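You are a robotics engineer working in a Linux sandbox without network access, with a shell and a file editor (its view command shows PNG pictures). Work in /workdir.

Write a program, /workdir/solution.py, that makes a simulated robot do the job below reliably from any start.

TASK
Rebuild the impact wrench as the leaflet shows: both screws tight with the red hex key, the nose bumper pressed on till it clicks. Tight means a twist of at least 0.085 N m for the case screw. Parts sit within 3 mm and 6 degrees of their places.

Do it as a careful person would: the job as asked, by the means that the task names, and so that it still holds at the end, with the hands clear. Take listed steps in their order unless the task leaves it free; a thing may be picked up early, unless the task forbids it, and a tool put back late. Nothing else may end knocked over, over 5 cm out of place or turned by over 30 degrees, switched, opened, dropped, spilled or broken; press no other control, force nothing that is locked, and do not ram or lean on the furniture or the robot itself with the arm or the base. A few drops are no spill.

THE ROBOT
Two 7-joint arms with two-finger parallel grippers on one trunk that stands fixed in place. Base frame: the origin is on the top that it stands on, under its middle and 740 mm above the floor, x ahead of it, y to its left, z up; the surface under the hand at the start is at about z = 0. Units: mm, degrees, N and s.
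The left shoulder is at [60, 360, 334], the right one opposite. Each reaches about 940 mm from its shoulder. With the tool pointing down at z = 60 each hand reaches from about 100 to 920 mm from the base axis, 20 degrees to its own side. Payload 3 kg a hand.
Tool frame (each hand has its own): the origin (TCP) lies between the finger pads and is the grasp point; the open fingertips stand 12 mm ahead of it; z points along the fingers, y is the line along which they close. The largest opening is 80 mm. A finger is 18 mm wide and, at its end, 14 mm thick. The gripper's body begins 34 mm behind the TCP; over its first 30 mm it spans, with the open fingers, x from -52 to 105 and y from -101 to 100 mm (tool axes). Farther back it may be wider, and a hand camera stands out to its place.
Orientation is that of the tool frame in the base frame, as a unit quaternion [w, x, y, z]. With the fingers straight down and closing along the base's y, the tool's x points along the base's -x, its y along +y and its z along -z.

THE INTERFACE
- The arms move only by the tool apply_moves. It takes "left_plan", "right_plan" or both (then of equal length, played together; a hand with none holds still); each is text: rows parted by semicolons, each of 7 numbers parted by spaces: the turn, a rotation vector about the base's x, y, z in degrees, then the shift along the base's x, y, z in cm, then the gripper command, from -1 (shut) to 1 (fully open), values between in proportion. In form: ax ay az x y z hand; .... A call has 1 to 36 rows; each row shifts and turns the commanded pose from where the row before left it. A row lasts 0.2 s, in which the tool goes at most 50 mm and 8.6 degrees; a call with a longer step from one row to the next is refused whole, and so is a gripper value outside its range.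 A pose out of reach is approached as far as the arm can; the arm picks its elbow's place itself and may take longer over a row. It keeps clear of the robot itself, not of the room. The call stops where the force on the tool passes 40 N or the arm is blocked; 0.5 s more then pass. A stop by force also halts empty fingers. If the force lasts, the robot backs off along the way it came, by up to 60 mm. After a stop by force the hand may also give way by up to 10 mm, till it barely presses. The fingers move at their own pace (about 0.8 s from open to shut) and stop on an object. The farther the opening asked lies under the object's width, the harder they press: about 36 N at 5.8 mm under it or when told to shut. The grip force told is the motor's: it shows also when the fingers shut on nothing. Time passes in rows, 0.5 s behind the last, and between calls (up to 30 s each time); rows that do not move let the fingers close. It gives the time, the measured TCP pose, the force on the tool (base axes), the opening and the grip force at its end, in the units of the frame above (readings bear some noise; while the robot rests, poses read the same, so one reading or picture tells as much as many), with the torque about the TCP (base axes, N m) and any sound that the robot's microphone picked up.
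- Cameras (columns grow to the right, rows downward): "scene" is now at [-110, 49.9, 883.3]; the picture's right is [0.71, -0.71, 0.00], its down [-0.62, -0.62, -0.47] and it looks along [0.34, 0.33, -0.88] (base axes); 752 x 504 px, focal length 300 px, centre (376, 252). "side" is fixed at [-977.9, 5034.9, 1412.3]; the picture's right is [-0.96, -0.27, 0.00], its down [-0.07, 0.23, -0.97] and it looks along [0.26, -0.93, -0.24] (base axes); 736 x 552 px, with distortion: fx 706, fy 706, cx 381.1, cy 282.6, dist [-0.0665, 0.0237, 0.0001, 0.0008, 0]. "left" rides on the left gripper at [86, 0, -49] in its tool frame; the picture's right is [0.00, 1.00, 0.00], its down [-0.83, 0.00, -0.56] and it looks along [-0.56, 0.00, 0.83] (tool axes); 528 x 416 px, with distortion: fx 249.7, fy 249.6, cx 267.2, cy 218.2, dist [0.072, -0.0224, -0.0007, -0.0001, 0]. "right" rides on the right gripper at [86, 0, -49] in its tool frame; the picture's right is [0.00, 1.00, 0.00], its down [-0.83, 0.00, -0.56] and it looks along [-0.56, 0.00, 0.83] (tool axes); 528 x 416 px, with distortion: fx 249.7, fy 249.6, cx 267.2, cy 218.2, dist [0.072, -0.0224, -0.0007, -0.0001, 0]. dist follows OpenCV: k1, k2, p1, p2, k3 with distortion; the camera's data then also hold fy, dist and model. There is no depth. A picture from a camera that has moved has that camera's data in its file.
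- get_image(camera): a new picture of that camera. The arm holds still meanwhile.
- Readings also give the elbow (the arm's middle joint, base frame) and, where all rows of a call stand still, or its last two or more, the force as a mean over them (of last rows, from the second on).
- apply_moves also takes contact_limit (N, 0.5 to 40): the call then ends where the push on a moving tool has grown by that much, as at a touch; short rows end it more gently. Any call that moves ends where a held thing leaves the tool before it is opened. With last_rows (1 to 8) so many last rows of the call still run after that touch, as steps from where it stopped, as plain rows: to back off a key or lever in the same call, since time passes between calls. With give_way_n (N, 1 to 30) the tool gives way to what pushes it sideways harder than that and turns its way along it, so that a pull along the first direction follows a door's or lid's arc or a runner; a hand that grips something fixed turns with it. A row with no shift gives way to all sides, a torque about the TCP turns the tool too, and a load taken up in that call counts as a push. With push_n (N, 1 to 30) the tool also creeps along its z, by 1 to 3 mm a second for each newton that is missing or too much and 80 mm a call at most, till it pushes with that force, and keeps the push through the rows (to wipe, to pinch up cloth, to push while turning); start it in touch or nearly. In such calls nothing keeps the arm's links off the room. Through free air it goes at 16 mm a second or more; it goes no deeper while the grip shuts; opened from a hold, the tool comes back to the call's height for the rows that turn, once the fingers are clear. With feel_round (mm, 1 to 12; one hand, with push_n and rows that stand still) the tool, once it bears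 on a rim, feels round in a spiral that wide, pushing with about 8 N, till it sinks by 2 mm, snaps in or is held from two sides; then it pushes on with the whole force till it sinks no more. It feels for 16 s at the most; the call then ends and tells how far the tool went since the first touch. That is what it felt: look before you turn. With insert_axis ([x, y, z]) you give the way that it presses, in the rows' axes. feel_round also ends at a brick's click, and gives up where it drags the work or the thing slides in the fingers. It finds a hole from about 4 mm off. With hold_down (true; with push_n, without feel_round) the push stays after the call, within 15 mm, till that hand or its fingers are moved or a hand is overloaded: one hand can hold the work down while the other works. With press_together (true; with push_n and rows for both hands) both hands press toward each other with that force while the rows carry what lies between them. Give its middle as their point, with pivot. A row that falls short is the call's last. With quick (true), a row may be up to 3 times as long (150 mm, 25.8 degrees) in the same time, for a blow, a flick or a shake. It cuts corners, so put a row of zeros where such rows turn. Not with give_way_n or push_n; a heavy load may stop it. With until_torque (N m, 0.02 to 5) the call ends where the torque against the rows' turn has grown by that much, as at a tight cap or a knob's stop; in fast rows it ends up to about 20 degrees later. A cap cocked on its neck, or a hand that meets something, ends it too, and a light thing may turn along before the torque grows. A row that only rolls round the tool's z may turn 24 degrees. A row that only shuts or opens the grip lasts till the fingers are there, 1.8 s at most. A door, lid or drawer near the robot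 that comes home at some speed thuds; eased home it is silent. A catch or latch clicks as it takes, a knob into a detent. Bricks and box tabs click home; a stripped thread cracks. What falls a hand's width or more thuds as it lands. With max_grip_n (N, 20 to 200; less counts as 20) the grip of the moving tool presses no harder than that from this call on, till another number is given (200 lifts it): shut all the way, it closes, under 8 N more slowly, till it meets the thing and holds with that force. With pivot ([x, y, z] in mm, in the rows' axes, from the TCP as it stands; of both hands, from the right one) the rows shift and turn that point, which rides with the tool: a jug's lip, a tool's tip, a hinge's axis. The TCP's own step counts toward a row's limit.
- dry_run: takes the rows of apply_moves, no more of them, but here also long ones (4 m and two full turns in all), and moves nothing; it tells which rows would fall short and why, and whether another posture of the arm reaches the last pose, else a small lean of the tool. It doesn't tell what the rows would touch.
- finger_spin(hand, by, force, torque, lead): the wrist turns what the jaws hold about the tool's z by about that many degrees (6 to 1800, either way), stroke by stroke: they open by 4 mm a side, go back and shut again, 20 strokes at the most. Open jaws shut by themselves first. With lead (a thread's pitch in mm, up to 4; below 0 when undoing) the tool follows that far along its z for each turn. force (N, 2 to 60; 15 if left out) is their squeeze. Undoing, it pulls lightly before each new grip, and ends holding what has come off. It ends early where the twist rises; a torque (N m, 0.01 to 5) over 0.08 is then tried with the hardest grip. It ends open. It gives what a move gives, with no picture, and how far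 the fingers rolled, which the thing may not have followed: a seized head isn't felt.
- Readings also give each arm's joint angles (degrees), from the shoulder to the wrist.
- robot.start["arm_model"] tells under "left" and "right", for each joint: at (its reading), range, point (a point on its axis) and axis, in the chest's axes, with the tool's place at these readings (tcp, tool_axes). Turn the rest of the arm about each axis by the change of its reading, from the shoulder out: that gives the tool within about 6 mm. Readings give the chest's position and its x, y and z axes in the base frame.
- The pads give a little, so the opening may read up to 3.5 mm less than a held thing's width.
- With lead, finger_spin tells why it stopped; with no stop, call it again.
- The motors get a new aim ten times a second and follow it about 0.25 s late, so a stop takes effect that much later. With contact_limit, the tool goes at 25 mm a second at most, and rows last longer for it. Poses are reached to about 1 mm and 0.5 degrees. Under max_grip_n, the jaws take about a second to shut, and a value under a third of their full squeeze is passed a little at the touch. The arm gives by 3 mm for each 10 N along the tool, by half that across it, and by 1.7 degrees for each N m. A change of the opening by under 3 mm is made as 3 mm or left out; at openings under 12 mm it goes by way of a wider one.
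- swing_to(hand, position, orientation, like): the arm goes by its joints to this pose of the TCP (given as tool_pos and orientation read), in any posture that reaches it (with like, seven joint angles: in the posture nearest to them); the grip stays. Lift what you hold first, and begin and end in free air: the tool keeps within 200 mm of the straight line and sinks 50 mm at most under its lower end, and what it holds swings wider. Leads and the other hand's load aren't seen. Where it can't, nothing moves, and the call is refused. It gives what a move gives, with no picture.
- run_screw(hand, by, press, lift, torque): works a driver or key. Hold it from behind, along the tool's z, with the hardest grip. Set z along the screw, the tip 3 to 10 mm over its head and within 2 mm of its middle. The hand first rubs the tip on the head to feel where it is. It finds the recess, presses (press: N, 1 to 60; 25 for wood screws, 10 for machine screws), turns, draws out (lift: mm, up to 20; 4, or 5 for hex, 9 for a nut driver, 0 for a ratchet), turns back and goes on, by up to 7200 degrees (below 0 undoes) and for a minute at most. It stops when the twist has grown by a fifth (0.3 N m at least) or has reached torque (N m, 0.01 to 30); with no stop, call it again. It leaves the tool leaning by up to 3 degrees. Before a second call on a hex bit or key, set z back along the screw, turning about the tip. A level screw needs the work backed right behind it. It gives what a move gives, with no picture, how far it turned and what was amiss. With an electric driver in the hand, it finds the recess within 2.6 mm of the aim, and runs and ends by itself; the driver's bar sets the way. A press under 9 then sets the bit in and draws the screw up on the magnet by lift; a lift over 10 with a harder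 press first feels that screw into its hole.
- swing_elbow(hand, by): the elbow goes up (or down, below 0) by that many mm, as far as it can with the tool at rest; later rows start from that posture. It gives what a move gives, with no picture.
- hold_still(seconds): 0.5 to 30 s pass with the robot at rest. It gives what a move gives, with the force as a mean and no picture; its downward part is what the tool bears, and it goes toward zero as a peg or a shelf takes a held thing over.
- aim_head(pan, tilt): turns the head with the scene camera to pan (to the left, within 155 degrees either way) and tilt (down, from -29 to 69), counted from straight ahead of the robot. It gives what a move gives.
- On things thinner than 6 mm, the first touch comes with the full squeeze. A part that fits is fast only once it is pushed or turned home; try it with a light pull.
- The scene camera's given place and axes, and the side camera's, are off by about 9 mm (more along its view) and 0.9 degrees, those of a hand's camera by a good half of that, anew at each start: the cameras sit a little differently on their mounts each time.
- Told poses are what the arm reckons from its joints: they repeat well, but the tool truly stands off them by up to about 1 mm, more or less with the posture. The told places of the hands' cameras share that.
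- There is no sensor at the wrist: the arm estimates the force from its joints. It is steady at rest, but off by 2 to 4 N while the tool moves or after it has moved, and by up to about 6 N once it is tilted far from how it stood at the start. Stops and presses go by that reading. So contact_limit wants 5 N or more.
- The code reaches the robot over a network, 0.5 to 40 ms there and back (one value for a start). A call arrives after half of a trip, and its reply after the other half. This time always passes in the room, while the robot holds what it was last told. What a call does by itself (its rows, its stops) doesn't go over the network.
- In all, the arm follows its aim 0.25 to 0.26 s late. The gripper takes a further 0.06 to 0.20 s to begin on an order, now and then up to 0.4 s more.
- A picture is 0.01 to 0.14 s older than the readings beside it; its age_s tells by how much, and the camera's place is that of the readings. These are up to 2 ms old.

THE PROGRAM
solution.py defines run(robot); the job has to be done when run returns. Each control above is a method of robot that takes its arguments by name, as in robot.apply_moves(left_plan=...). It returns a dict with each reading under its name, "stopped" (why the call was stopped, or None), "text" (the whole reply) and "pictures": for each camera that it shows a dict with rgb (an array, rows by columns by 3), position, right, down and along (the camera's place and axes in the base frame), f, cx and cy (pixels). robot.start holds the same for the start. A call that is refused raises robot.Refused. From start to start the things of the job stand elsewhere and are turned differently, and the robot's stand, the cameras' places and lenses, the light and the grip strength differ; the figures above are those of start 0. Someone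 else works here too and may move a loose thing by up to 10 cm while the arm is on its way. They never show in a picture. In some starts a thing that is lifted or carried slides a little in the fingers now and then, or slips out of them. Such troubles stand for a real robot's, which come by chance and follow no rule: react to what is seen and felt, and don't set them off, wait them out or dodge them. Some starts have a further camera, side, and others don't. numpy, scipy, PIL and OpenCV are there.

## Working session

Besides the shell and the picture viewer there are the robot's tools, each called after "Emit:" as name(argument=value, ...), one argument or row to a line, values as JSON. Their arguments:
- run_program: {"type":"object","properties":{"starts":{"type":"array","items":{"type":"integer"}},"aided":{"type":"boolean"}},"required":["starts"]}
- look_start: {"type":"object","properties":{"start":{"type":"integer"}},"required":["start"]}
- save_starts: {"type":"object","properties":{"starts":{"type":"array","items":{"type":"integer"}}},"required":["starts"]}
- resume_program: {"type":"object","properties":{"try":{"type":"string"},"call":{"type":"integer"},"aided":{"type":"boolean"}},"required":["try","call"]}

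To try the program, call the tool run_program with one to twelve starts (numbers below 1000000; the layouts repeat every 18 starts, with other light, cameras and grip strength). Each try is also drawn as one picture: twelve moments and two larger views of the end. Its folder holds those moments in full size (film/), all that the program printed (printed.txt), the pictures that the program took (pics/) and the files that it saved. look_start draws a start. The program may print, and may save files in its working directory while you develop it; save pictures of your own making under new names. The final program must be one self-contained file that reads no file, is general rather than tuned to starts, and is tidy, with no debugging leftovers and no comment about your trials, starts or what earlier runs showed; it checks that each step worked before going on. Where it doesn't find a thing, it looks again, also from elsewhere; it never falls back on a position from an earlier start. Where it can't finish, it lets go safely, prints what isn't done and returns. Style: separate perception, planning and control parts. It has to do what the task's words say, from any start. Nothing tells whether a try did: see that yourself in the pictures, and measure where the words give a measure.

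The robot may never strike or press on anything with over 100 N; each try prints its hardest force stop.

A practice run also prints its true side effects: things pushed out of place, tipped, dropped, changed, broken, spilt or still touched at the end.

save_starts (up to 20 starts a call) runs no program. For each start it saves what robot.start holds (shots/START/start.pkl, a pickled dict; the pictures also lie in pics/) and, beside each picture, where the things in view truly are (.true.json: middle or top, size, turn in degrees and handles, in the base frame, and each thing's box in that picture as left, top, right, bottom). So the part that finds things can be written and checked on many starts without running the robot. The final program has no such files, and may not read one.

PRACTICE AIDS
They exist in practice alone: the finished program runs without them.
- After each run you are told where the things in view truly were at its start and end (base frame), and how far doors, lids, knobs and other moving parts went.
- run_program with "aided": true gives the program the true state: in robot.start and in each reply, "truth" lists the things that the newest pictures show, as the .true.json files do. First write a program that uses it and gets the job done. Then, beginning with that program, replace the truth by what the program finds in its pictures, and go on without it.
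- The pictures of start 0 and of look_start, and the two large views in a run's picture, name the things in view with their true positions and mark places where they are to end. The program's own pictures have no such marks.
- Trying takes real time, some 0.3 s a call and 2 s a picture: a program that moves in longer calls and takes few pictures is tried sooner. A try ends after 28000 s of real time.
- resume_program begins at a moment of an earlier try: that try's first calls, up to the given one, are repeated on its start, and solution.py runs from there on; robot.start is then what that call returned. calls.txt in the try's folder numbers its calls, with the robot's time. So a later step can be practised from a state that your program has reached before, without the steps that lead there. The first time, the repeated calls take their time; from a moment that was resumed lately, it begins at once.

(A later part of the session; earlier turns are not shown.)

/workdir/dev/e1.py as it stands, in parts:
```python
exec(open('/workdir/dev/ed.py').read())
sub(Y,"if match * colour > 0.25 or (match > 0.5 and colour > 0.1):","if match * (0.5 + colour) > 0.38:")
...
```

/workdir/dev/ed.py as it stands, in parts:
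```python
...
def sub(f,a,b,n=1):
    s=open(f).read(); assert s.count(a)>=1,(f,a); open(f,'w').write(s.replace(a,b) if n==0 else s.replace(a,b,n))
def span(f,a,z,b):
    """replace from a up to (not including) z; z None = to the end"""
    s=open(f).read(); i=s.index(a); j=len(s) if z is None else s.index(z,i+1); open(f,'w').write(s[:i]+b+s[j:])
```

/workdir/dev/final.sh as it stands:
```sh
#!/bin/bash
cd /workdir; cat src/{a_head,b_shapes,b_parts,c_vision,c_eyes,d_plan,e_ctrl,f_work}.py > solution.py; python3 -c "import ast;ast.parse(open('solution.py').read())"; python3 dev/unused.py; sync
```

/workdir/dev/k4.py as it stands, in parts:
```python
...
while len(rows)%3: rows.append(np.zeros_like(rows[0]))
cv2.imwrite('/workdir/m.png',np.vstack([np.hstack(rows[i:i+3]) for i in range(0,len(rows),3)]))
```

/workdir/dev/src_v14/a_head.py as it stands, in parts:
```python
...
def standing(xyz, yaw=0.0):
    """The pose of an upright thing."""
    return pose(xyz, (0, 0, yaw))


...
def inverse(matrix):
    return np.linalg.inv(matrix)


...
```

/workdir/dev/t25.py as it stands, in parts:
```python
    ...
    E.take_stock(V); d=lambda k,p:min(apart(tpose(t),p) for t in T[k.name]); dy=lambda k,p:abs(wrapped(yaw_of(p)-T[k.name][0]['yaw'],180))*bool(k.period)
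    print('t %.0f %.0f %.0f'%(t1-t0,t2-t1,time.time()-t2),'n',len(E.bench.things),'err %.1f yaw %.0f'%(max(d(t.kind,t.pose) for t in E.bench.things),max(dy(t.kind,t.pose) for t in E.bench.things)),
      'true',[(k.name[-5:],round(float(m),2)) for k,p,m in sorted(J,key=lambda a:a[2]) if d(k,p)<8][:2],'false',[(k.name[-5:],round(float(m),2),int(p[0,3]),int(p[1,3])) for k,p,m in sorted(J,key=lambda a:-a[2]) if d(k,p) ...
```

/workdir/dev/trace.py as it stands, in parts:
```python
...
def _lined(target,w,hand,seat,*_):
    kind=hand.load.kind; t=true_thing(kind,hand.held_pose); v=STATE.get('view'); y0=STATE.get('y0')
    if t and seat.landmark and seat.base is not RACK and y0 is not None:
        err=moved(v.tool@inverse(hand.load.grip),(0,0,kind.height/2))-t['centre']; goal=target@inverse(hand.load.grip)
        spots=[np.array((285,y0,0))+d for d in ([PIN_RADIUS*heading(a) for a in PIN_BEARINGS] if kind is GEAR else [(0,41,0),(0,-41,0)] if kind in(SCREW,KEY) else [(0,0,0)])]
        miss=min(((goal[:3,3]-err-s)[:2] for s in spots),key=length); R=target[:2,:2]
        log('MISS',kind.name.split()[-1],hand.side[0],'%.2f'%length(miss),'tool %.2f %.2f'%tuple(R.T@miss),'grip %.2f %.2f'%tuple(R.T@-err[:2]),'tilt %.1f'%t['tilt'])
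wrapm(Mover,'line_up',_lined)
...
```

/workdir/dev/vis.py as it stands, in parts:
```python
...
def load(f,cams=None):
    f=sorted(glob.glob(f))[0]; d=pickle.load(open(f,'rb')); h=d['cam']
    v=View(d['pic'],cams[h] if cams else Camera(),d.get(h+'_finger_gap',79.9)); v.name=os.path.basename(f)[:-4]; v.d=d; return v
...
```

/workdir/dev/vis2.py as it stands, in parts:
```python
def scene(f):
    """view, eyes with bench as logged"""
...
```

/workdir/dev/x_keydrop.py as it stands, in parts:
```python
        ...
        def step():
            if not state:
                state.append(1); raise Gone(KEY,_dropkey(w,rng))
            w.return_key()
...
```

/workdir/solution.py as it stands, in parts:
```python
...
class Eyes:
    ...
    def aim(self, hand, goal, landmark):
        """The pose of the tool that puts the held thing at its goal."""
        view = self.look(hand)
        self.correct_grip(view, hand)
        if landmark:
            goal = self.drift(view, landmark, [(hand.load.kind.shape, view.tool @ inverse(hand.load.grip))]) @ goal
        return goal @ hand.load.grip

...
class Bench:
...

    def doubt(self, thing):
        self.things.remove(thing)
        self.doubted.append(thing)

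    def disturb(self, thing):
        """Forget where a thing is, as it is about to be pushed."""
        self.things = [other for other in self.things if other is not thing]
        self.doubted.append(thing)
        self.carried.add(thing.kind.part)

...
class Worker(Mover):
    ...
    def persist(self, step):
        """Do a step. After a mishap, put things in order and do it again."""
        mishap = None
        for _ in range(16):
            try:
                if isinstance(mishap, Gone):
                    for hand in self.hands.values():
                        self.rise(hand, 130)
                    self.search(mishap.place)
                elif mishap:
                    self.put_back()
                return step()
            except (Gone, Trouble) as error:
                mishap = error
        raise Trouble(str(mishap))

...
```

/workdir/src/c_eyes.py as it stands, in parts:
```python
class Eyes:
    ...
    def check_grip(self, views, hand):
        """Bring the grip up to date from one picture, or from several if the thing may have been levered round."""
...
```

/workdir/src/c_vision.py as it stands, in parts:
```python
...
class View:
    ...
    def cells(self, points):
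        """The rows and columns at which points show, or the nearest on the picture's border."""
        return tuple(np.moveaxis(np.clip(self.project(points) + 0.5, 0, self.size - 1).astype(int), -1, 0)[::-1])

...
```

```bash
cd /workdir; python3 - <<'E'
exec(open('/workdir/dev/ed.py').read())
span(P,'    def doubt(self, thing):','        self.carried.add(thing.kind.part)','''    def doubt(self, thing):
        self.things = [other for other in self.things if other is not thing]
        self.doubted.append(thing)

    def disturb(self, thing):
        """Forget where a thing is, as it is about to be pushed."""
        self.doubt(thing)
''')
sub(W,'''        """Do a step. After a mishap, put things in order and do it again."""
        mishap = None
        for _ in range(16):
''','''        """Do a step. After a mishap, put things in order and do it again, for half an hour at most."""
        mishap, deadline = None, self.link.readings["time"] + 1800
        for _ in range(16):
            if self.link.readings["time"] > deadline:
                break
''')
E
cat > dev/k12.py <<'E'
exec(open('/workdir/dev/pre.py').read())
v,E,H=scene('/workdir/runs/067_start154/0507_aim_key.pkl')
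print(inverse(H.load.grip)[:3,3]); g=standing((285,41,141)); print(E.aim(H,g,None)[:3,3],inverse(H.load.grip)[:3,3]); print(E.aim(H,g,None,close=True)[:3,3])
D=[scene('/workdir/runs/067_start154/0%d_draw_out_key.pkl'%n)[0] for n in (496,499,502)]
E.check_grip(D,H); print(inverse(H.load.grip)[:3,3])
f=sorted(glob.glob('/workdir/runs/067_start154/*aim_screw.pkl'))[0]; v,E,H=scene(f); E.aim(H,g,None); E.check_grip([v,v,v],H); print(inverse(H.load.grip)[:3,3])
E
python3 dev/k12.py; rm -rf dev/src_v15; cp -r src dev/src_v15; bash dev/final.sh; python3 -c "import ast;ast.parse(open('/workdir/solution.py').read())"; sed -n 1,105p src/a_head.py
```

```text
[ -1.27  -0.94 112.14]
[287.66  41.11 253.96] [  2.76  -0.8  112.95]
[287.66  41.11 253.96]
[  2.76  -1.14 113.06]
[-21.06  -0.09  69.26]
['__post_init__'] 2710 []
"""Rebuild the impact wrench on its jig, following the steps of the leaflet.

Lengths are mm, angles degrees and poses 4 x 4 matrices in the base frame.
The sections: geometry, shapes, the parts of the job, perception, planning and control.
"""
from contextlib import suppress
from copy import copy
from dataclasses import dataclass, field, replace
from functools import cached_property, partial
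from itertools import groupby, islice, product

import cv2
import numpy as np
from scipy import ndimage
from scipy.spatial.transform import Rotation


class Trouble(Exception):
    """A step did not work out."""


class Refusal(Trouble):
    """The robot would not take a call."""


    """A part is not where it was: it has slipped out of the fingers, or someone has moved it."""

    def __init__(self, kind, place):
        super().__init__(f"the {kind.name} does not stay where it is meant to be")
        self.kind, self.place = kind, place


# =============================================================================
# Geometry
# =============================================================================

def pose(xyz=(0, 0, 0), turn=(0, 0, 0)):
    """The pose at xyz, turned by a rotation vector."""
    matrix = np.eye(4)
    matrix[:3, :3] = cv2.Rodrigues(np.radians(np.array(turn, float)))[0]
    matrix[:3, 3] = xyz
    return matrix


def standing(xyz, yaw=0.0):
    """The pose of an upright thing."""
    return pose(xyz, (0, 0, yaw))


def pointing_down(xyz, yaw=0.0):
    """The pose of a tool that points down, its camera looking toward the bearing yaw."""
    return standing(xyz, yaw) @ pose(turn=(0, 180, 0))


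def shifted(matrix, by):
    return pose(by) @ matrix


def raised(matrix, by):
    return shifted(matrix, (0, 0, by))


def inverse(matrix):
    return np.linalg.inv(matrix)


def moved(matrix, points):
    return np.asarray(points, float) @ matrix[:3, :3].T + matrix[:3, 3]


def turn_between(start, end):
    """The rotation vector, about the base axes, that takes one pose to another."""
    return Rotation.from_matrix(end[:3, :3] @ start[:3, :3].T).as_rotvec(degrees=True)


def way_between(start, end):
    """The turn and the shift that take one pose to another."""
    return np.r_[turn_between(start, end), end[:3, 3] - start[:3, 3]]


def yaw_of(matrix):
    """The turn about the vertical, for upright things and for tools that point down."""
    return float(np.degrees(np.arctan2(-matrix[0, 1], matrix[1, 1])))


def tilt_of(matrix):
    return float(np.degrees(np.arccos(np.clip(matrix[2, 2], -1, 1))))


def wrapped(angle, period=360.0):
    return (angle + period / 2) % period - period / 2


def length(vector):
    return np.linalg.norm(vector, axis=-1)


def apart(a, b):
    """The level distance between two poses."""
    return float(length(a[:2, 3] - b[:2, 3]))


def heading(angle):
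    return np.array([np.cos(np.radians(angle)), np.sin(np.radians(angle)), 0.0])
```

Emit:
run_program(
  starts=[158,159,160,161,162,163],
)

```text
start 158: the program ran to its end; ended at 1478 s after 732 calls; force stops 1, the hardest at 40 N; side effects: none; picture: runs/068_start158/film.png
truly, at the start (base frame, mm): planet gear middle [352.0, -137.0, 5.0], turned 46.0 degrees; planet gear middle [403.0, 374.0, 5.0], turned 177.0 degrees; planet gear middle [460.0, 177.0, 5.0], turned -77.0 degrees; ring gear spindle middle [396.0, -48.0, 34.0], turned -23.0 degrees; spring seat middle [205.0, 315.0, 6.0], turned -49.0 degrees; hammer spring middle [475.0, 262.0, 11.0], turned -60.0 degrees; striking hammer middle [247.0, 229.0, 13.0], turned -87.0 degrees; square drive anvil middle [337.0, 175.0, 25.0], turned -20.0 degrees; thrust washer middle [290.0, -75.0, 14.0], turned -90.0 degrees; hammer case middle [153.0, -23.0, 46.0], turned 111.0 degrees; case screw middle [225.0, -135.0, 40.0], turned -90.0 degrees; nose bumper middle [179.0, 93.0, 6.0], turned -162.0 degrees; leaflet middle [634.0, 129.0, 133.0], turned -96.0 degrees; red hex key middle [225.0, -260.0, 62.0], turned 0.0 degrees
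truly, at the end (base frame, mm): planet gear middle [298.0, 50.0, 75.0], turned 31.0 degrees; planet gear middle [278.0, 38.0, 75.0], turned -168.0 degrees; planet gear middle [278.0, 62.0, 75.0], turned -152.0 degrees; ring gear spindle middle [286.0, 49.0, 104.0], turned -84.0 degrees; spring seat middle [286.0, 49.0, 92.0], turned -30.0 degrees; hammer spring middle [286.0, 49.0, 100.0], turned 15.0 degrees; striking hammer middle [286.0, 49.0, 125.0], turned -91.0 degrees; square drive anvil middle [286.0, 49.0, 155.0], turned -93.0 degrees; thrust washer middle [286.0, 50.0, 140.0], turned 28.0 degrees; hammer case middle [286.0, 50.0, 116.0], turned 90.0 degrees; case screw middle [285.0, 9.0, 100.0], turned 107.0 degrees; case screw middle [285.0, 91.0, 100.0], turned -119.0 degrees; nose bumper middle [286.0, 50.0, 154.0], turned 153.0 degrees; red hex key middle [225.0, -261.0, 62.0], turned 1.0 degrees; leaflet middle [634.0, 129.0, 133.0], turned -96.0 degrees

start 159: the program ran to its end; ended at 1148 s after 705 calls; force stops 0; side effects: none; picture: runs/068_start159/film.png
truly, at the start (base frame, mm): planet gear middle [164.0, 170.0, 5.0], turned 9.0 degrees; planet gear middle [527.0, -54.0, 5.0], turned 62.0 degrees; planet gear middle [286.0, 190.0, 5.0], turned -177.0 degrees; ring gear spindle middle [193.0, -236.0, 35.0], turned -10.0 degrees; spring seat middle [513.0, 134.0, 6.0], turned 171.0 degrees; hammer spring middle [195.0, 57.0, 11.0], turned -115.0 degrees; striking hammer middle [366.0, 66.0, 13.0], turned -76.0 degrees; square drive anvil middle [447.0, 50.0, 25.0], turned -8.0 degrees; thrust washer middle [290.0, -225.0, 14.0], turned -90.0 degrees; hammer case middle [155.0, -111.0, 46.0], turned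 70.0 degrees; nose bumper middle [352.0, -245.0, 6.0], turned -119.0 degrees; red hex key middle [225.0, -410.0, 62.0], turned 0.0 degrees; leaflet middle [660.0, -168.0, 133.0], turned -90.0 degrees
truly, at the end (base frame, mm): square drive anvil middle [285.0, -100.0, 155.0], turned 90.0 degrees; hammer case middle [285.0, -100.0, 116.0], turned 90.0 degrees; case screw middle [285.0, -59.0, 100.0], turned -68.0 degrees; case screw middle [285.0, -141.0, 100.0], turned 109.0 degrees; nose bumper middle [285.0, -100.0, 154.0], turned -179.0 degrees; red hex key middle [224.0, -410.0, 62.0], turned 3.0 degrees

start 160: the program ran to its end; ended at 1233 s after 695 calls; force stops 0; side effects: none; picture: runs/068_start160/film.png
truly, at the start (base frame, mm): planet gear middle [122.0, 195.0, 5.0], turned 149.0 degrees; planet gear middle [365.0, 94.0, 5.0], turned -28.0 degrees; planet gear middle [277.0, 173.0, 5.0], turned 64.0 degrees; ring gear spindle middle [435.0, 144.0, 34.0], turned -14.0 degrees; spring seat middle [84.0, -43.0, 6.0], turned -25.0 degrees; hammer spring middle [186.0, 63.0, 11.0], turned 169.0 degrees; striking hammer middle [336.0, 32.0, 13.0], turned -59.0 degrees; square drive anvil middle [338.0, 168.0, 25.0], turned -29.0 degrees; thrust washer middle [290.0, -225.0, 14.0], turned -90.0 degrees; hammer case middle [455.0, -287.0, 46.0], turned 129.0 degrees; case screw middle [225.0, -285.0, 40.0], turned -90.0 degrees; case screw middle [225.0, -335.0, 40.0], turned -90.0 degrees; nose bumper middle [156.0, -172.0, 6.0], turned -156.0 degrees; leaflet middle [679.0, -120.0, 133.0], turned -88.0 degrees; red hex key middle [225.0, -410.0, 62.0], turned 0.0 degrees
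truly, at the end (base frame, mm): planet gear middle [278.0, -111.0, 75.0], turned 88.0 degrees; planet gear middle [298.0, -100.0, 75.0], turned -88.0 degrees; spring seat middle [286.0, -101.0, 92.0], turned 6.0 degrees; hammer spring middle [286.0, -101.0, 100.0], turned 139.0 degrees; striking hammer middle [286.0, -100.0, 125.0], turned -90.0 degrees; square drive anvil middle [285.0, -101.0, 155.0], turned 92.0 degrees; thrust washer middle [286.0, -101.0, 140.0], turned 152.0 degrees; hammer case middle [285.0, -101.0, 116.0], turned 90.0 degrees; case screw middle [285.0, -141.0, 100.0], turned 110.0 degrees; case screw middle [285.0, -59.0, 100.0], turned -110.0 degrees; nose bumper middle [285.0, -101.0, 154.0], turned -140.0 degrees; red hex key middle [225.0, -411.0, 62.0], turned 1.0 degrees

start 161: the program ran to its end; ended at 1637 s after 896 calls; force stops 1, the hardest at 40 N; side effects: none; picture: runs/068_start161/film.png
truly, at the start (base frame, mm): planet gear middle [368.0, 61.0, 5.0], turned 155.0 degrees; planet gear middle [246.0, -4.0, 5.0], turned 156.0 degrees; planet gear middle [460.0, 84.0, 5.0], turned -154.0 degrees; ring gear spindle middle [368.0, 135.0, 34.0], turned 37.0 degrees; spring seat middle [126.0, 76.0, 6.0], turned -178.0 degrees; hammer spring middle [258.0, 74.0, 11.0], turned 169.0 degrees; striking hammer middle [369.0, 243.0, 13.0], turned 147.0 degrees; square drive anvil middle [233.0, 226.0, 25.0], turned 42.0 degrees; thrust washer middle [290.0, -225.0, 14.0], turned -90.0 degrees; hammer case middle [414.0, -254.0, 46.0], turned 59.0 degrees; case screw middle [225.0, -285.0, 40.0], turned -90.0 degrees; case screw middle [225.0, -335.0, 40.0], turned -90.0 degrees; nose bumper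 middle [76.0, -153.0, 6.0], turned -68.0 degrees; leaflet middle [623.0, -33.0, 133.0], turned -95.0 degrees; red hex key middle [225.0, -410.0, 62.0], turned 0.0 degrees
truly, at the end (base frame, mm): planet gear middle [278.0, -88.0, 75.0], turned -131.0 degrees; planet gear middle [278.0, -112.0, 75.0], turned 86.0 degrees; ring gear spindle middle [284.0, -100.0, 104.0], turned -69.0 degrees; spring seat middle [284.0, -100.0, 92.0], turned -163.0 degrees; hammer spring middle [284.0, -100.0, 100.0], turned 170.0 degrees; striking hammer middle [284.0, -101.0, 125.0], turned 89.0 degrees; square drive anvil middle [284.0, -100.0, 155.0], turned -90.0 degrees; thrust washer middle [284.0, -100.0, 140.0], turned -104.0 degrees; hammer case middle [285.0, -100.0, 116.0], turned 90.0 degrees; case screw middle [285.0, -59.0, 100.0], turned -66.0 degrees; case screw middle [285.0, -141.0, 100.0], turned 129.0 degrees; nose bumper middle [285.0, -100.0, 154.0], turned -68.0 degrees; red hex key middle [224.0, -410.0, 62.0], turned 0.0 degrees; leaflet middle [623.0, -33.0, 133.0], turned -95.0 degrees

start 162: the program ran to its end; ended at 1212 s after 729 calls; force stops 0; side effects: none; picture: runs/068_start162/film.png
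truly, at the start (base frame, mm): planet gear middle [369.0, 388.0, 5.0], turned -153.0 degrees; planet gear middle [140.0, 166.0, 5.0], turned -161.0 degrees; planet gear middle [236.0, 452.0, 5.0], turned -137.0 degrees; ring gear spindle middle [432.0, 508.0, 34.0], turned -16.0 degrees; spring seat middle [292.0, 497.0, 6.0], turned 2.0 degrees; hammer spring middle [356.0, 245.0, 11.0], turned -99.0 degrees; striking hammer middle [270.0, 278.0, 13.0], turned 108.0 degrees; square drive anvil middle [142.0, 467.0, 25.0], turned 94.0 degrees; thrust washer middle [290.0, 25.0, 14.0], turned -90.0 degrees; hammer case middle [382.0, 14.0, 46.0], turned -49.0 degrees; case screw middle [225.0, -35.0, 40.0], turned -90.0 degrees; case screw middle [225.0, -85.0, 40.0], turned -90.0 degrees; nose bumper middle [327.0, -100.0, 6.0], turned 65.0 degrees; leaflet middle [609.0, 209.0, 133.0], turned -96.0 degrees
truly, at the end (base frame, mm): planet gear middle [278.0, 162.0, 75.0], turned 81.0 degrees; planet gear middle [298.0, 150.0, 75.0], turned -113.0 degrees; planet gear middle [278.0, 138.0, 75.0], turned -47.0 degrees; ring gear spindle middle [284.0, 149.0, 104.0], turned -17.0 degrees; spring seat middle [285.0, 148.0, 92.0], turned -57.0 degrees; hammer spring middle [285.0, 148.0, 100.0], turned -129.0 degrees; striking hammer middle [285.0, 149.0, 125.0], turned 90.0 degrees; square drive anvil middle [285.0, 149.0, 155.0], turned -90.0 degrees; thrust washer middle [285.0, 149.0, 140.0], turned -151.0 degrees; hammer case middle [285.0, 149.0, 116.0], turned -90.0 degrees; case screw middle [285.0, 109.0, 100.0], turned 115.0 degrees; case screw middle [285.0, 191.0, 100.0], turned -75.0 degrees; nose bumper middle [285.0, 149.0, 154.0], turned 110.0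 degrees; red hex key middle [224.0, -160.0, 62.0], turned 0.0 degrees; leaflet middle [609.0, 209.0, 133.0], turned -96.0 degrees

start 163: the program ran to its end; ended at 2634 s after 1242 calls; force stops 1, the hardest at 40 N; side effects: none; picture: runs/068_start163/film.png
truly, at the start (base frame, mm): ring gear spindle middle [253.0, 35.0, 34.0], turned 1.0 degrees; spring seat middle [264.0, 209.0, 6.0], turned -27.0 degrees; hammer spring middle [167.0, 55.0, 11.0], turned 23.0 degrees; striking hammer middle [394.0, -225.0, 13.0], turned 168.0 degrees; square drive anvil middle [428.0, 115.0, 25.0], turned -31.0 degrees; thrust washer middle [290.0, -225.0, 14.0], turned -90.0 degrees; hammer case middle [117.0, -171.0, 46.0], turned 116.0 degrees; nose bumper middle [376.0, -333.0, 6.0], turned -123.0 degrees; red hex key middle [225.0, -410.0, 62.0], turned 0.0 degrees; leaflet middle [669.0, -145.0, 133.0], turned -85.0 degrees
truly, at the end (base frame, mm): ring gear spindle middle [285.0, -100.0, 104.0], turned -29.0 degrees; spring seat middle [284.0, -100.0, 92.0], turned -87.0 degrees; hammer spring middle [285.0, -101.0, 100.0], turned -22.0 degrees; striking hammer middle [284.0, -100.0, 125.0], turned -91.0 degrees; square drive anvil middle [285.0, -100.0, 155.0], turned -90.0 degrees; thrust washer middle [285.0, -100.0, 140.0], turned -172.0 degrees; hammer case middle [285.0, -100.0, 116.0], turned -91.0 degrees; case screw middle [285.0, -59.0, 100.0], turned -90.0 degrees; case screw middle [285.0, -141.0, 100.0], turned -64.0 degrees; nose bumper middle [285.0, -100.0, 154.0], turned -138.0 degrees; red hex key middle [225.0, -410.0, 62.0], turned -1.0 degrees
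```

```bash
cd /workdir; for s in 158 159 160 161 162 163; do echo == $s; cat runs/068_start$s/printed.txt; grep -c run_screw runs/068_start$s/calls.txt; done; head -5 runs/068_start163/calls.txt | cut -c1-300; grep run_screw runs/068_start163/calls.txt | cut -c1-260; ls runs/068_start163
```

```text
== 158
14
== 159
9
== 160
9
== 161
14
== 162
8
== 163
31
1 3.4 s swing_to
2 5.4 s swing_to
3 5.5 s get_image
4 7.2 s swing_to
5 7.3 s get_image
429 607.8 s run_screw
449 672.0 s run_screw
469 733.1 s run_screw
489 796.7 s run_screw
509 865.8 s run_screw
529 938.5 s run_screw
549 986.7 s run_screw
595 1071.4 s run_screw
615 1107.0 s run_screw
635 1178.7 s run_screw
655 1235.1 s run_screw
675 1316.8 s run_screw
695 1389.7 s run_screw
715 1440.5 s run_screw
761 1544.0 s run_screw
781 1620.0 s run_screw
801 1665.0 s run_screw
821 1739.9 s run_screw
841 1815.7 s run_screw
861 1865.6 s run_screw
881 1897.5 s run_screw
927 2005.9 s run_screw
947 2082.7 s run_screw
967 2159.2 s run_screw
1014 2222.0 s run_screw
1034 2254.7 s run_screw
1054 2306.4 s run_screw
1074 2365.3 s run_screw
1094 2424.3 s run_screw
1114 2492.5 s run_screw
1134 2519.5 s run_screw
calls.txt
film
film.png
pics
printed.txt
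solution.py
```

View /workdir/runs/068_start163/film.png

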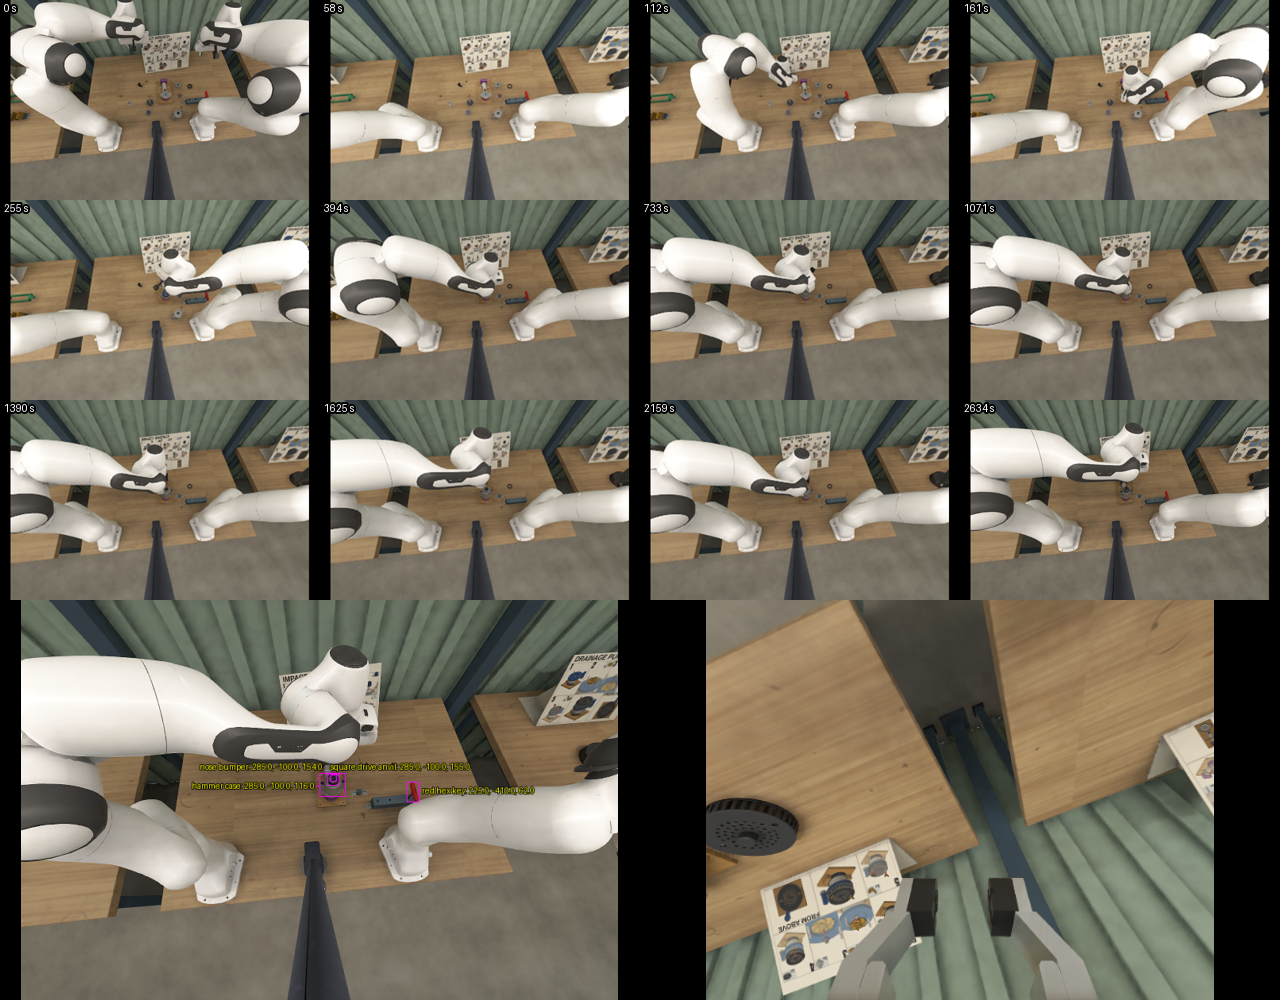

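```bash
cd /workdir; ls runs/068_start163/pics | sed -n '1,6p;200,215p'; ls runs/068_start163/pics | wc -l; cat runs/068_start163/pics/$(ls runs/068_start163/pics | grep json | sed -n 120p); sed -n 405,450p runs/068_start163/calls.txt | tr '\n' ';'
```

```text
000_left.json
000_left.png
000_right.json
000_right.png
000_scene.json
000_scene.png
135_right.png
143_right.json
143_right.png
146_right.json
146_right.png
148_right.json
148_right.png
160_right.json
160_right.png
162_right.json
162_right.png
170_right.json
170_right.png
173_right.json
173_right.png
176_right.json
562
{"position": [361.2, -142.5, 207.0], "right": [-0.4853, -0.8743, -0.0056], "down": [-0.7245, 0.3985, 0.5623], "along": [-0.4895, 0.277, -0.8269], "f": 249.7, "cx": 267.2, "cy": 218.2, "fy": 249.6, "dist": [0.072, -0.0224, -0.0007, -0.0001, 0], "model": "radial", "age_s": 0.032}405 513.8 s get_image;406 516.5 s swing_to;407 519.0 s swing_to;408 523.1 s swing_to;409 524.9 s swing_to;410 527.4 s swing_to;411 529.3 s apply_moves;412 529.3 s get_image;413 530.4 s apply_moves;414 530.4 s get_image;415 530.5 s dry_run;416 533.1 s apply_moves;417 534.2 s apply_moves;418 535.7 s apply_moves;419 535.8 s dry_run;420 537.1 s apply_moves;421 537.2 s dry_run;422 541.4 s apply_moves;423 542.1 s swing_to;424 542.2 s dry_run;425 542.2 s get_image;426 544.1 s apply_moves;427 544.1 s get_image;428 544.9 s apply_moves;429 607.8 s run_screw;430 608.9 s apply_moves;431 609.6 s apply_moves;432 609.7 s dry_run;433 610.6 s apply_moves;434 610.6 s get_image;435 610.7 s dry_run;436 611.6 s apply_moves;437 611.7 s get_image;438 611.7 s dry_run;439 612.7 s apply_moves;440 612.7 s get_image;441 613.0 s dry_run;442 616.7 s apply_moves;443 617.7 s swing_to;444 617.8 s dry_run;445 617.8 s get_image;446 619.7 s apply_moves;447 619.7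 s get_image;448 620.5 s apply_moves;449 672.0 s run_screw;450 673.2 s apply_moves;
```

```bash
cd /workdir; cat > dev/k13.py <<'E'
import sys,glob,json,cv2,numpy as np
run=sys.argv[1]; calls=[int(l.split()[0]) for l in open(run+'/calls.txt') if 'run_screw' in l]
T={int(l.split()[0]):float(l.split()[1]) for l in open(run+'/calls.txt')}
P={int(f.split('/')[-1].split('_')[0]):f for f in glob.glob(run+'/pics/*_[lr]*.png')}
ks=sorted(P); cells=[]
for n in calls:
    a=max(k for k in ks if k<n); b=min(k for k in ks if k>n); pair=[]
    for k in (a,b):
        im=cv2.imread(P[k])[::-1,::-1]; im=(255*(im/255)**0.7).astype(np.uint8)
        cr=cv2.resize(im[135:235,228:292],None,fx=1.9,fy=1.9,interpolation=cv2.INTER_CUBIC); pair.append(cr)
    c=np.hstack(pair+[np.zeros((pair[0].shape[0],6,3),np.uint8)]); cv2.putText(c,'%d %.0fs'%(n,T[n]-T[n-1]),(3,14),0,.5,(0,255,255)); cells.append(c)
    d=json.load(open(P[a][:-3]+'json')); al=np.array(d['along']); pos=np.array(d['position'])
    x=-np.cross(al,d['right']); 
    R=np.array([d['right'],d['down'],d['along']]).T; z=R@np.array([0,-0.5625,0.8268]); xx=R@np.array([0,-0.8268,-0.5625]); tcp=pos-86*xx+49.3*z
    print(n,'%.0fs'%(T[n]-T[n-1]),P[a].split('_')[-1],'tip110',(tcp+110*z).round(1),'tilt %.1f'%np.degrees(np.arccos(-z[2])),'yaw %.0f'%np.degrees(np.arctan2(-xx[1],-xx[0])))
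while len(cells)%6: cells.append(np.zeros_like(cells[0]))
cv2.imwrite('/workdir/m.png',np.vstack([np.hstack(cells[i:i+6]) for i in range(0,len(cells),6)]))
E
python3 dev/k13.py runs/068_start163
```

```text
429 63s right.png tip110 [ 207.9 -408.4   89.9] tilt 44.9 yaw -0
449 52s right.png tip110 [ 164.4 -319.7   85.9] tilt 44.4 yaw 30
469 51s left.png tip110 [ 228.9 -283.6   50.7] tilt 0.6 yaw -149
489 54s left.png tip110 [285.7 -50.3 225.3] tilt 1.9 yaw -122
509 59s left.png tip110 [290.8 -48.9 198. ] tilt 1.3 yaw 125
529 63s left.png tip110 [284.2 -57.2 201.7] tilt nan yaw 124
549 35s left.png tip110 [282.  -56.5 200.7] tilt 0.9 yaw 131
595 44s left.png tip110 [283.4 -60.2 221.6] tilt 3.8 yaw -103
615 22s left.png tip110 [290.  -55.4 221. ] tilt 3.4 yaw -68
635 56s left.png tip110 [ 223.2 -284.2   51.9] tilt nan yaw -149
655 46s left.png tip110 [286.3 -57.9 147.7] tilt nan yaw 121
675 71s left.png tip110 [282.8 -61.2 147.9] tilt 1.0 yaw 178
695 63s left.png tip110 [284.7 -63.7 147.6] tilt 2.1 yaw -121
715 37s left.png tip110 [283.2 -53.  147.5] tilt 2.8 yaw 119
761 63s left.png tip110 [287.  -61.3 173.6] tilt 5.3 yaw -92
781 63s left.png tip110 [288.1 -56.7 173.9] tilt 5.0 yaw -68
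801 31s left.png tip110 [ 216.4 -291.1   51. ] tilt 4.9 yaw -149
821 63s left.png tip110 [287.3 -59.4 148.5] tilt 0.5 yaw 119
841 63s left.png tip110 [286.5 -58.3 148.1] tilt nan yaw 118
861 36s left.png tip110 [284.4 -57.9 202.6] tilt 0.9 yaw 120
881 19s left.png tip110 [283.8 -56.9 202.8] tilt 1.6 yaw 120
927 63s left.png tip110 [284.4 -54.5 147. ] tilt 2.5 yaw 119
947 63s left.png tip110 [281.3 -59.4 147.2] tilt 3.1 yaw 179
967 63s left.png tip110 [ 216.  -291.2   50.9] tilt 6.4 yaw -149
1014 22s left.png tip110 [290.3 -60.7 146.6] tilt 1.7 yaw 149
1034 19s left.png tip110 [289.  -60.5 146. ] tilt 0.9 yaw 150
1054 39s left.png tip110 [ 226.9 -284.3   50. ] tilt 0.8 yaw -149
1074 48s left.png tip110 [ 226.1 -284.    51.4] tilt 0.6 yaw -149
1094 48s left.png tip110 [284.6 -55.7 222.5] tilt 1.0 yaw -87
1114 57s left.png tip110 [284.7 -55.4 222.4] tilt 0.3 yaw -93
1134 14s left.png tip110 [ 282.7 -139.7  223.8] tilt 1.6 yaw -36/workdir/dev/k13.py:15: RuntimeWarning: invalid value encountered in arccos
  print(n,'%.0fs'%(T[n]-T[n-1]),P[a].split('_')[-1],'tip110',(tcp+110*z).round(1),'tilt %.1f'%np.degrees(np.arccos(-z[2])),'yaw %.0f'%np.degrees(np.arctan2(-xx[1],-xx[0])))
```

View /workdir/m.png

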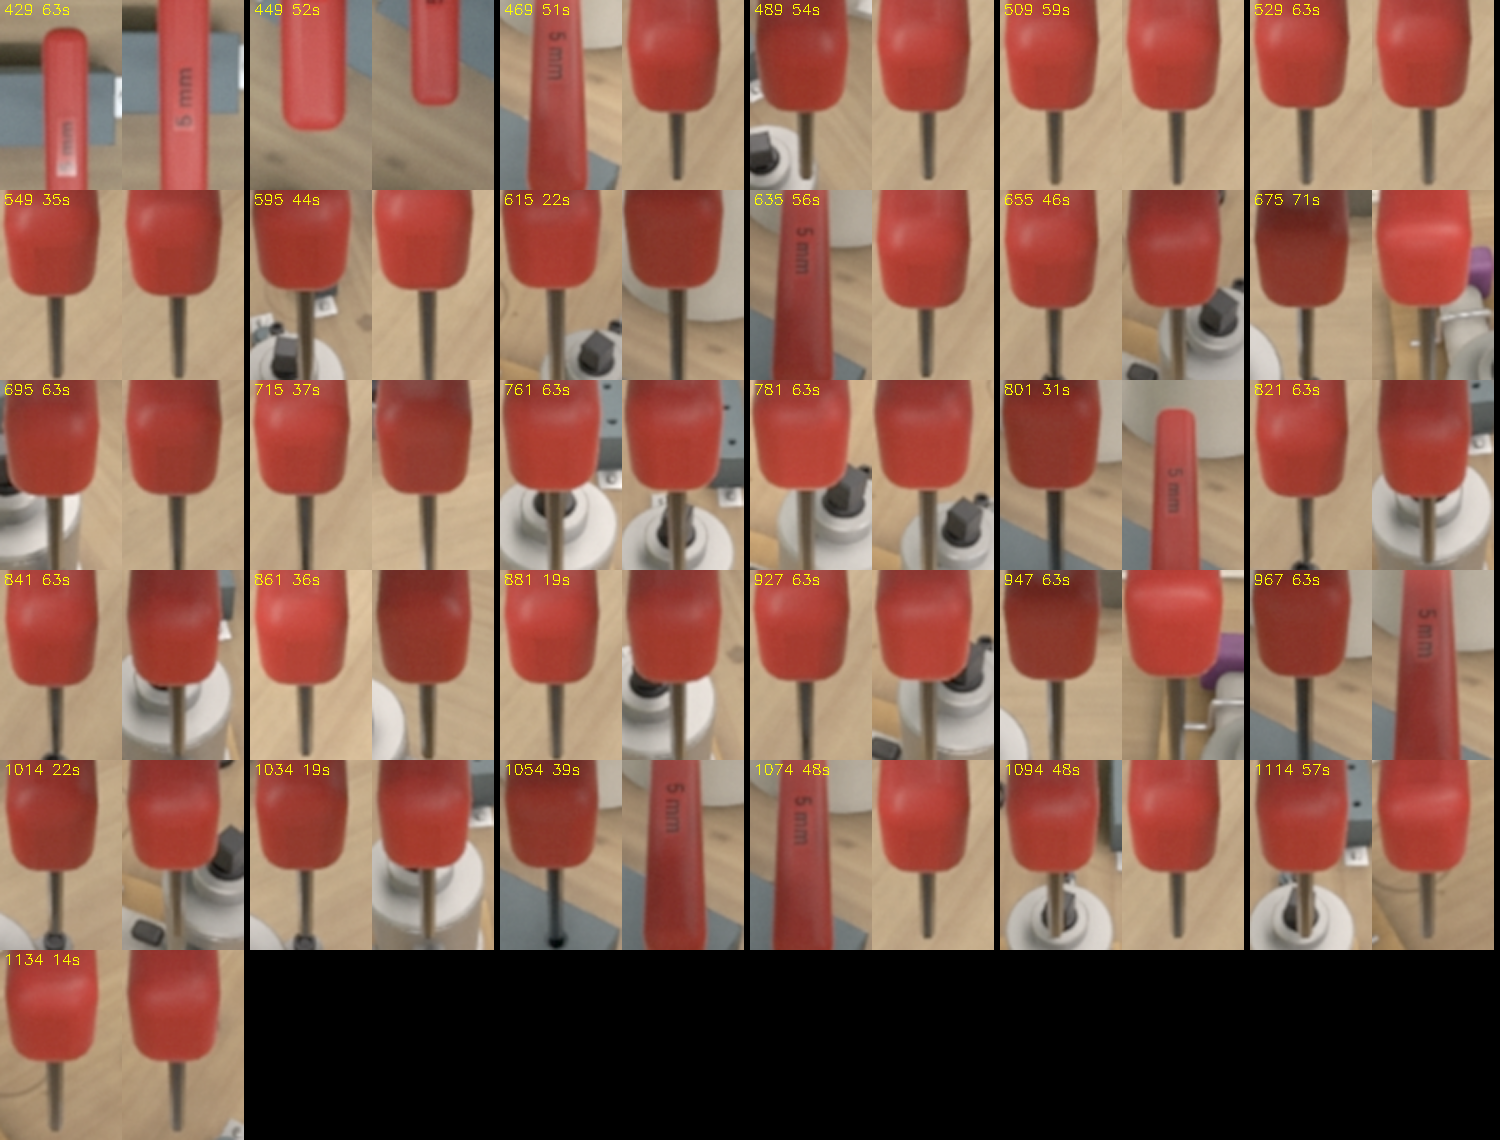

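```bash
cd /workdir; python3 - <<'E'
s=open('/workdir/dev/k13.py').read()
s=s.replace("ks=sorted(P); cells=[]","G=[int(l.split()[0]) for l in open(run+'/calls.txt') if 'get_image' in l]; F=[P[k] for k in sorted(P) if k>0]; print(len(G),len(F)); P=dict(zip(G,F)); ks=sorted(P); cells=[]")
s=s.replace("im[135:235,228:292]","im[175:275,228:292]").replace("np.arccos(-z[2])","np.arccos(min(1,-z[2]))")
open('/workdir/dev/k13.py','w').write(s)
E
python3 dev/k13.py runs/068_start163
```

```text
277 277
429 63s left.png tip110 [285.8 -58.8 146.8] tilt 0.0 yaw 119
449 52s left.png tip110 [285.9 -60.7 147. ] tilt 0.6 yaw 120
469 51s left.png tip110 [284.6 -58.2 146.3] tilt 0.0 yaw 119
489 54s left.png tip110 [284.9 -57.6 146.4] tilt 0.9 yaw 119
509 59s left.png tip110 [284.5 -56.4 146.6] tilt 1.3 yaw 119
529 63s left.png tip110 [282.  -53.  145.5] tilt 3.7 yaw 119
549 35s left.png tip110 [281.1 -51.5 145.3] tilt 4.5 yaw 119
595 44s left.png tip110 [286.3 -57.9 147.7] tilt 0.0 yaw 121
615 22s left.png tip110 [282.8 -61.2 147.9] tilt 1.0 yaw 178
635 56s left.png tip110 [284.7 -63.7 147.6] tilt 2.1 yaw -121
655 46s left.png tip110 [283.2 -53.  147.5] tilt 2.8 yaw 119
675 71s left.png tip110 [283.5 -52.3 147.1] tilt 3.0 yaw 119
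695 63s left.png tip110 [283.7 -51.6 147. ] tilt 3.7 yaw 119
715 37s left.png tip110 [282.3 -50.  147.3] tilt 4.6 yaw 119
761 63s left.png tip110 [287.3 -59.4 148.5] tilt 0.5 yaw 119
781 63s left.png tip110 [286.5 -58.3 148.1] tilt 0.0 yaw 118
801 31s left.png tip110 [286.4 -57.4 148.5] tilt 0.5 yaw 119
821 63s left.png tip110 [285.8 -56.5 147.6] tilt 1.2 yaw 119
841 63s left.png tip110 [285.7 -55.1 146.8] tilt 2.3 yaw 119
861 36s left.png tip110 [284.4 -54.5 147. ] tilt 2.5 yaw 119
881 19s left.png tip110 [281.3 -59.4 147.2] tilt 3.1 yaw 179
927 63s left.png tip110 [289.1 -63.2 146.9] tilt 2.7 yaw 119
947 63s left.png tip110 [290.3 -60.7 146.6] tilt 1.7 yaw 149
967 63s left.png tip110 [289.  -60.5 146. ] tilt 0.9 yaw 150
1014 22s left.png tip110 [287.4 -60.5 147.2] tilt 1.0 yaw 119
1034 19s left.png tip110 [287.5 -60.8 147.4] tilt 1.1 yaw 119
1054 39s left.png tip110 [ 283.7 -139.2  147. ] tilt 1.0 yaw -31
1074 48s left.png tip110 [ 284.9 -139.5  146.5] tilt 0.7 yaw -61
1094 48s left.png tip110 [ 286.8 -140.7  146.9] tilt 0.2 yaw 120
1114 57s left.png tip110 [ 285.1 -140.8  147.1] tilt 0.0 yaw 149
1134 14s left.png tip110 [ 285.6 -138.   146. ] tilt 1.6 yaw 121
```

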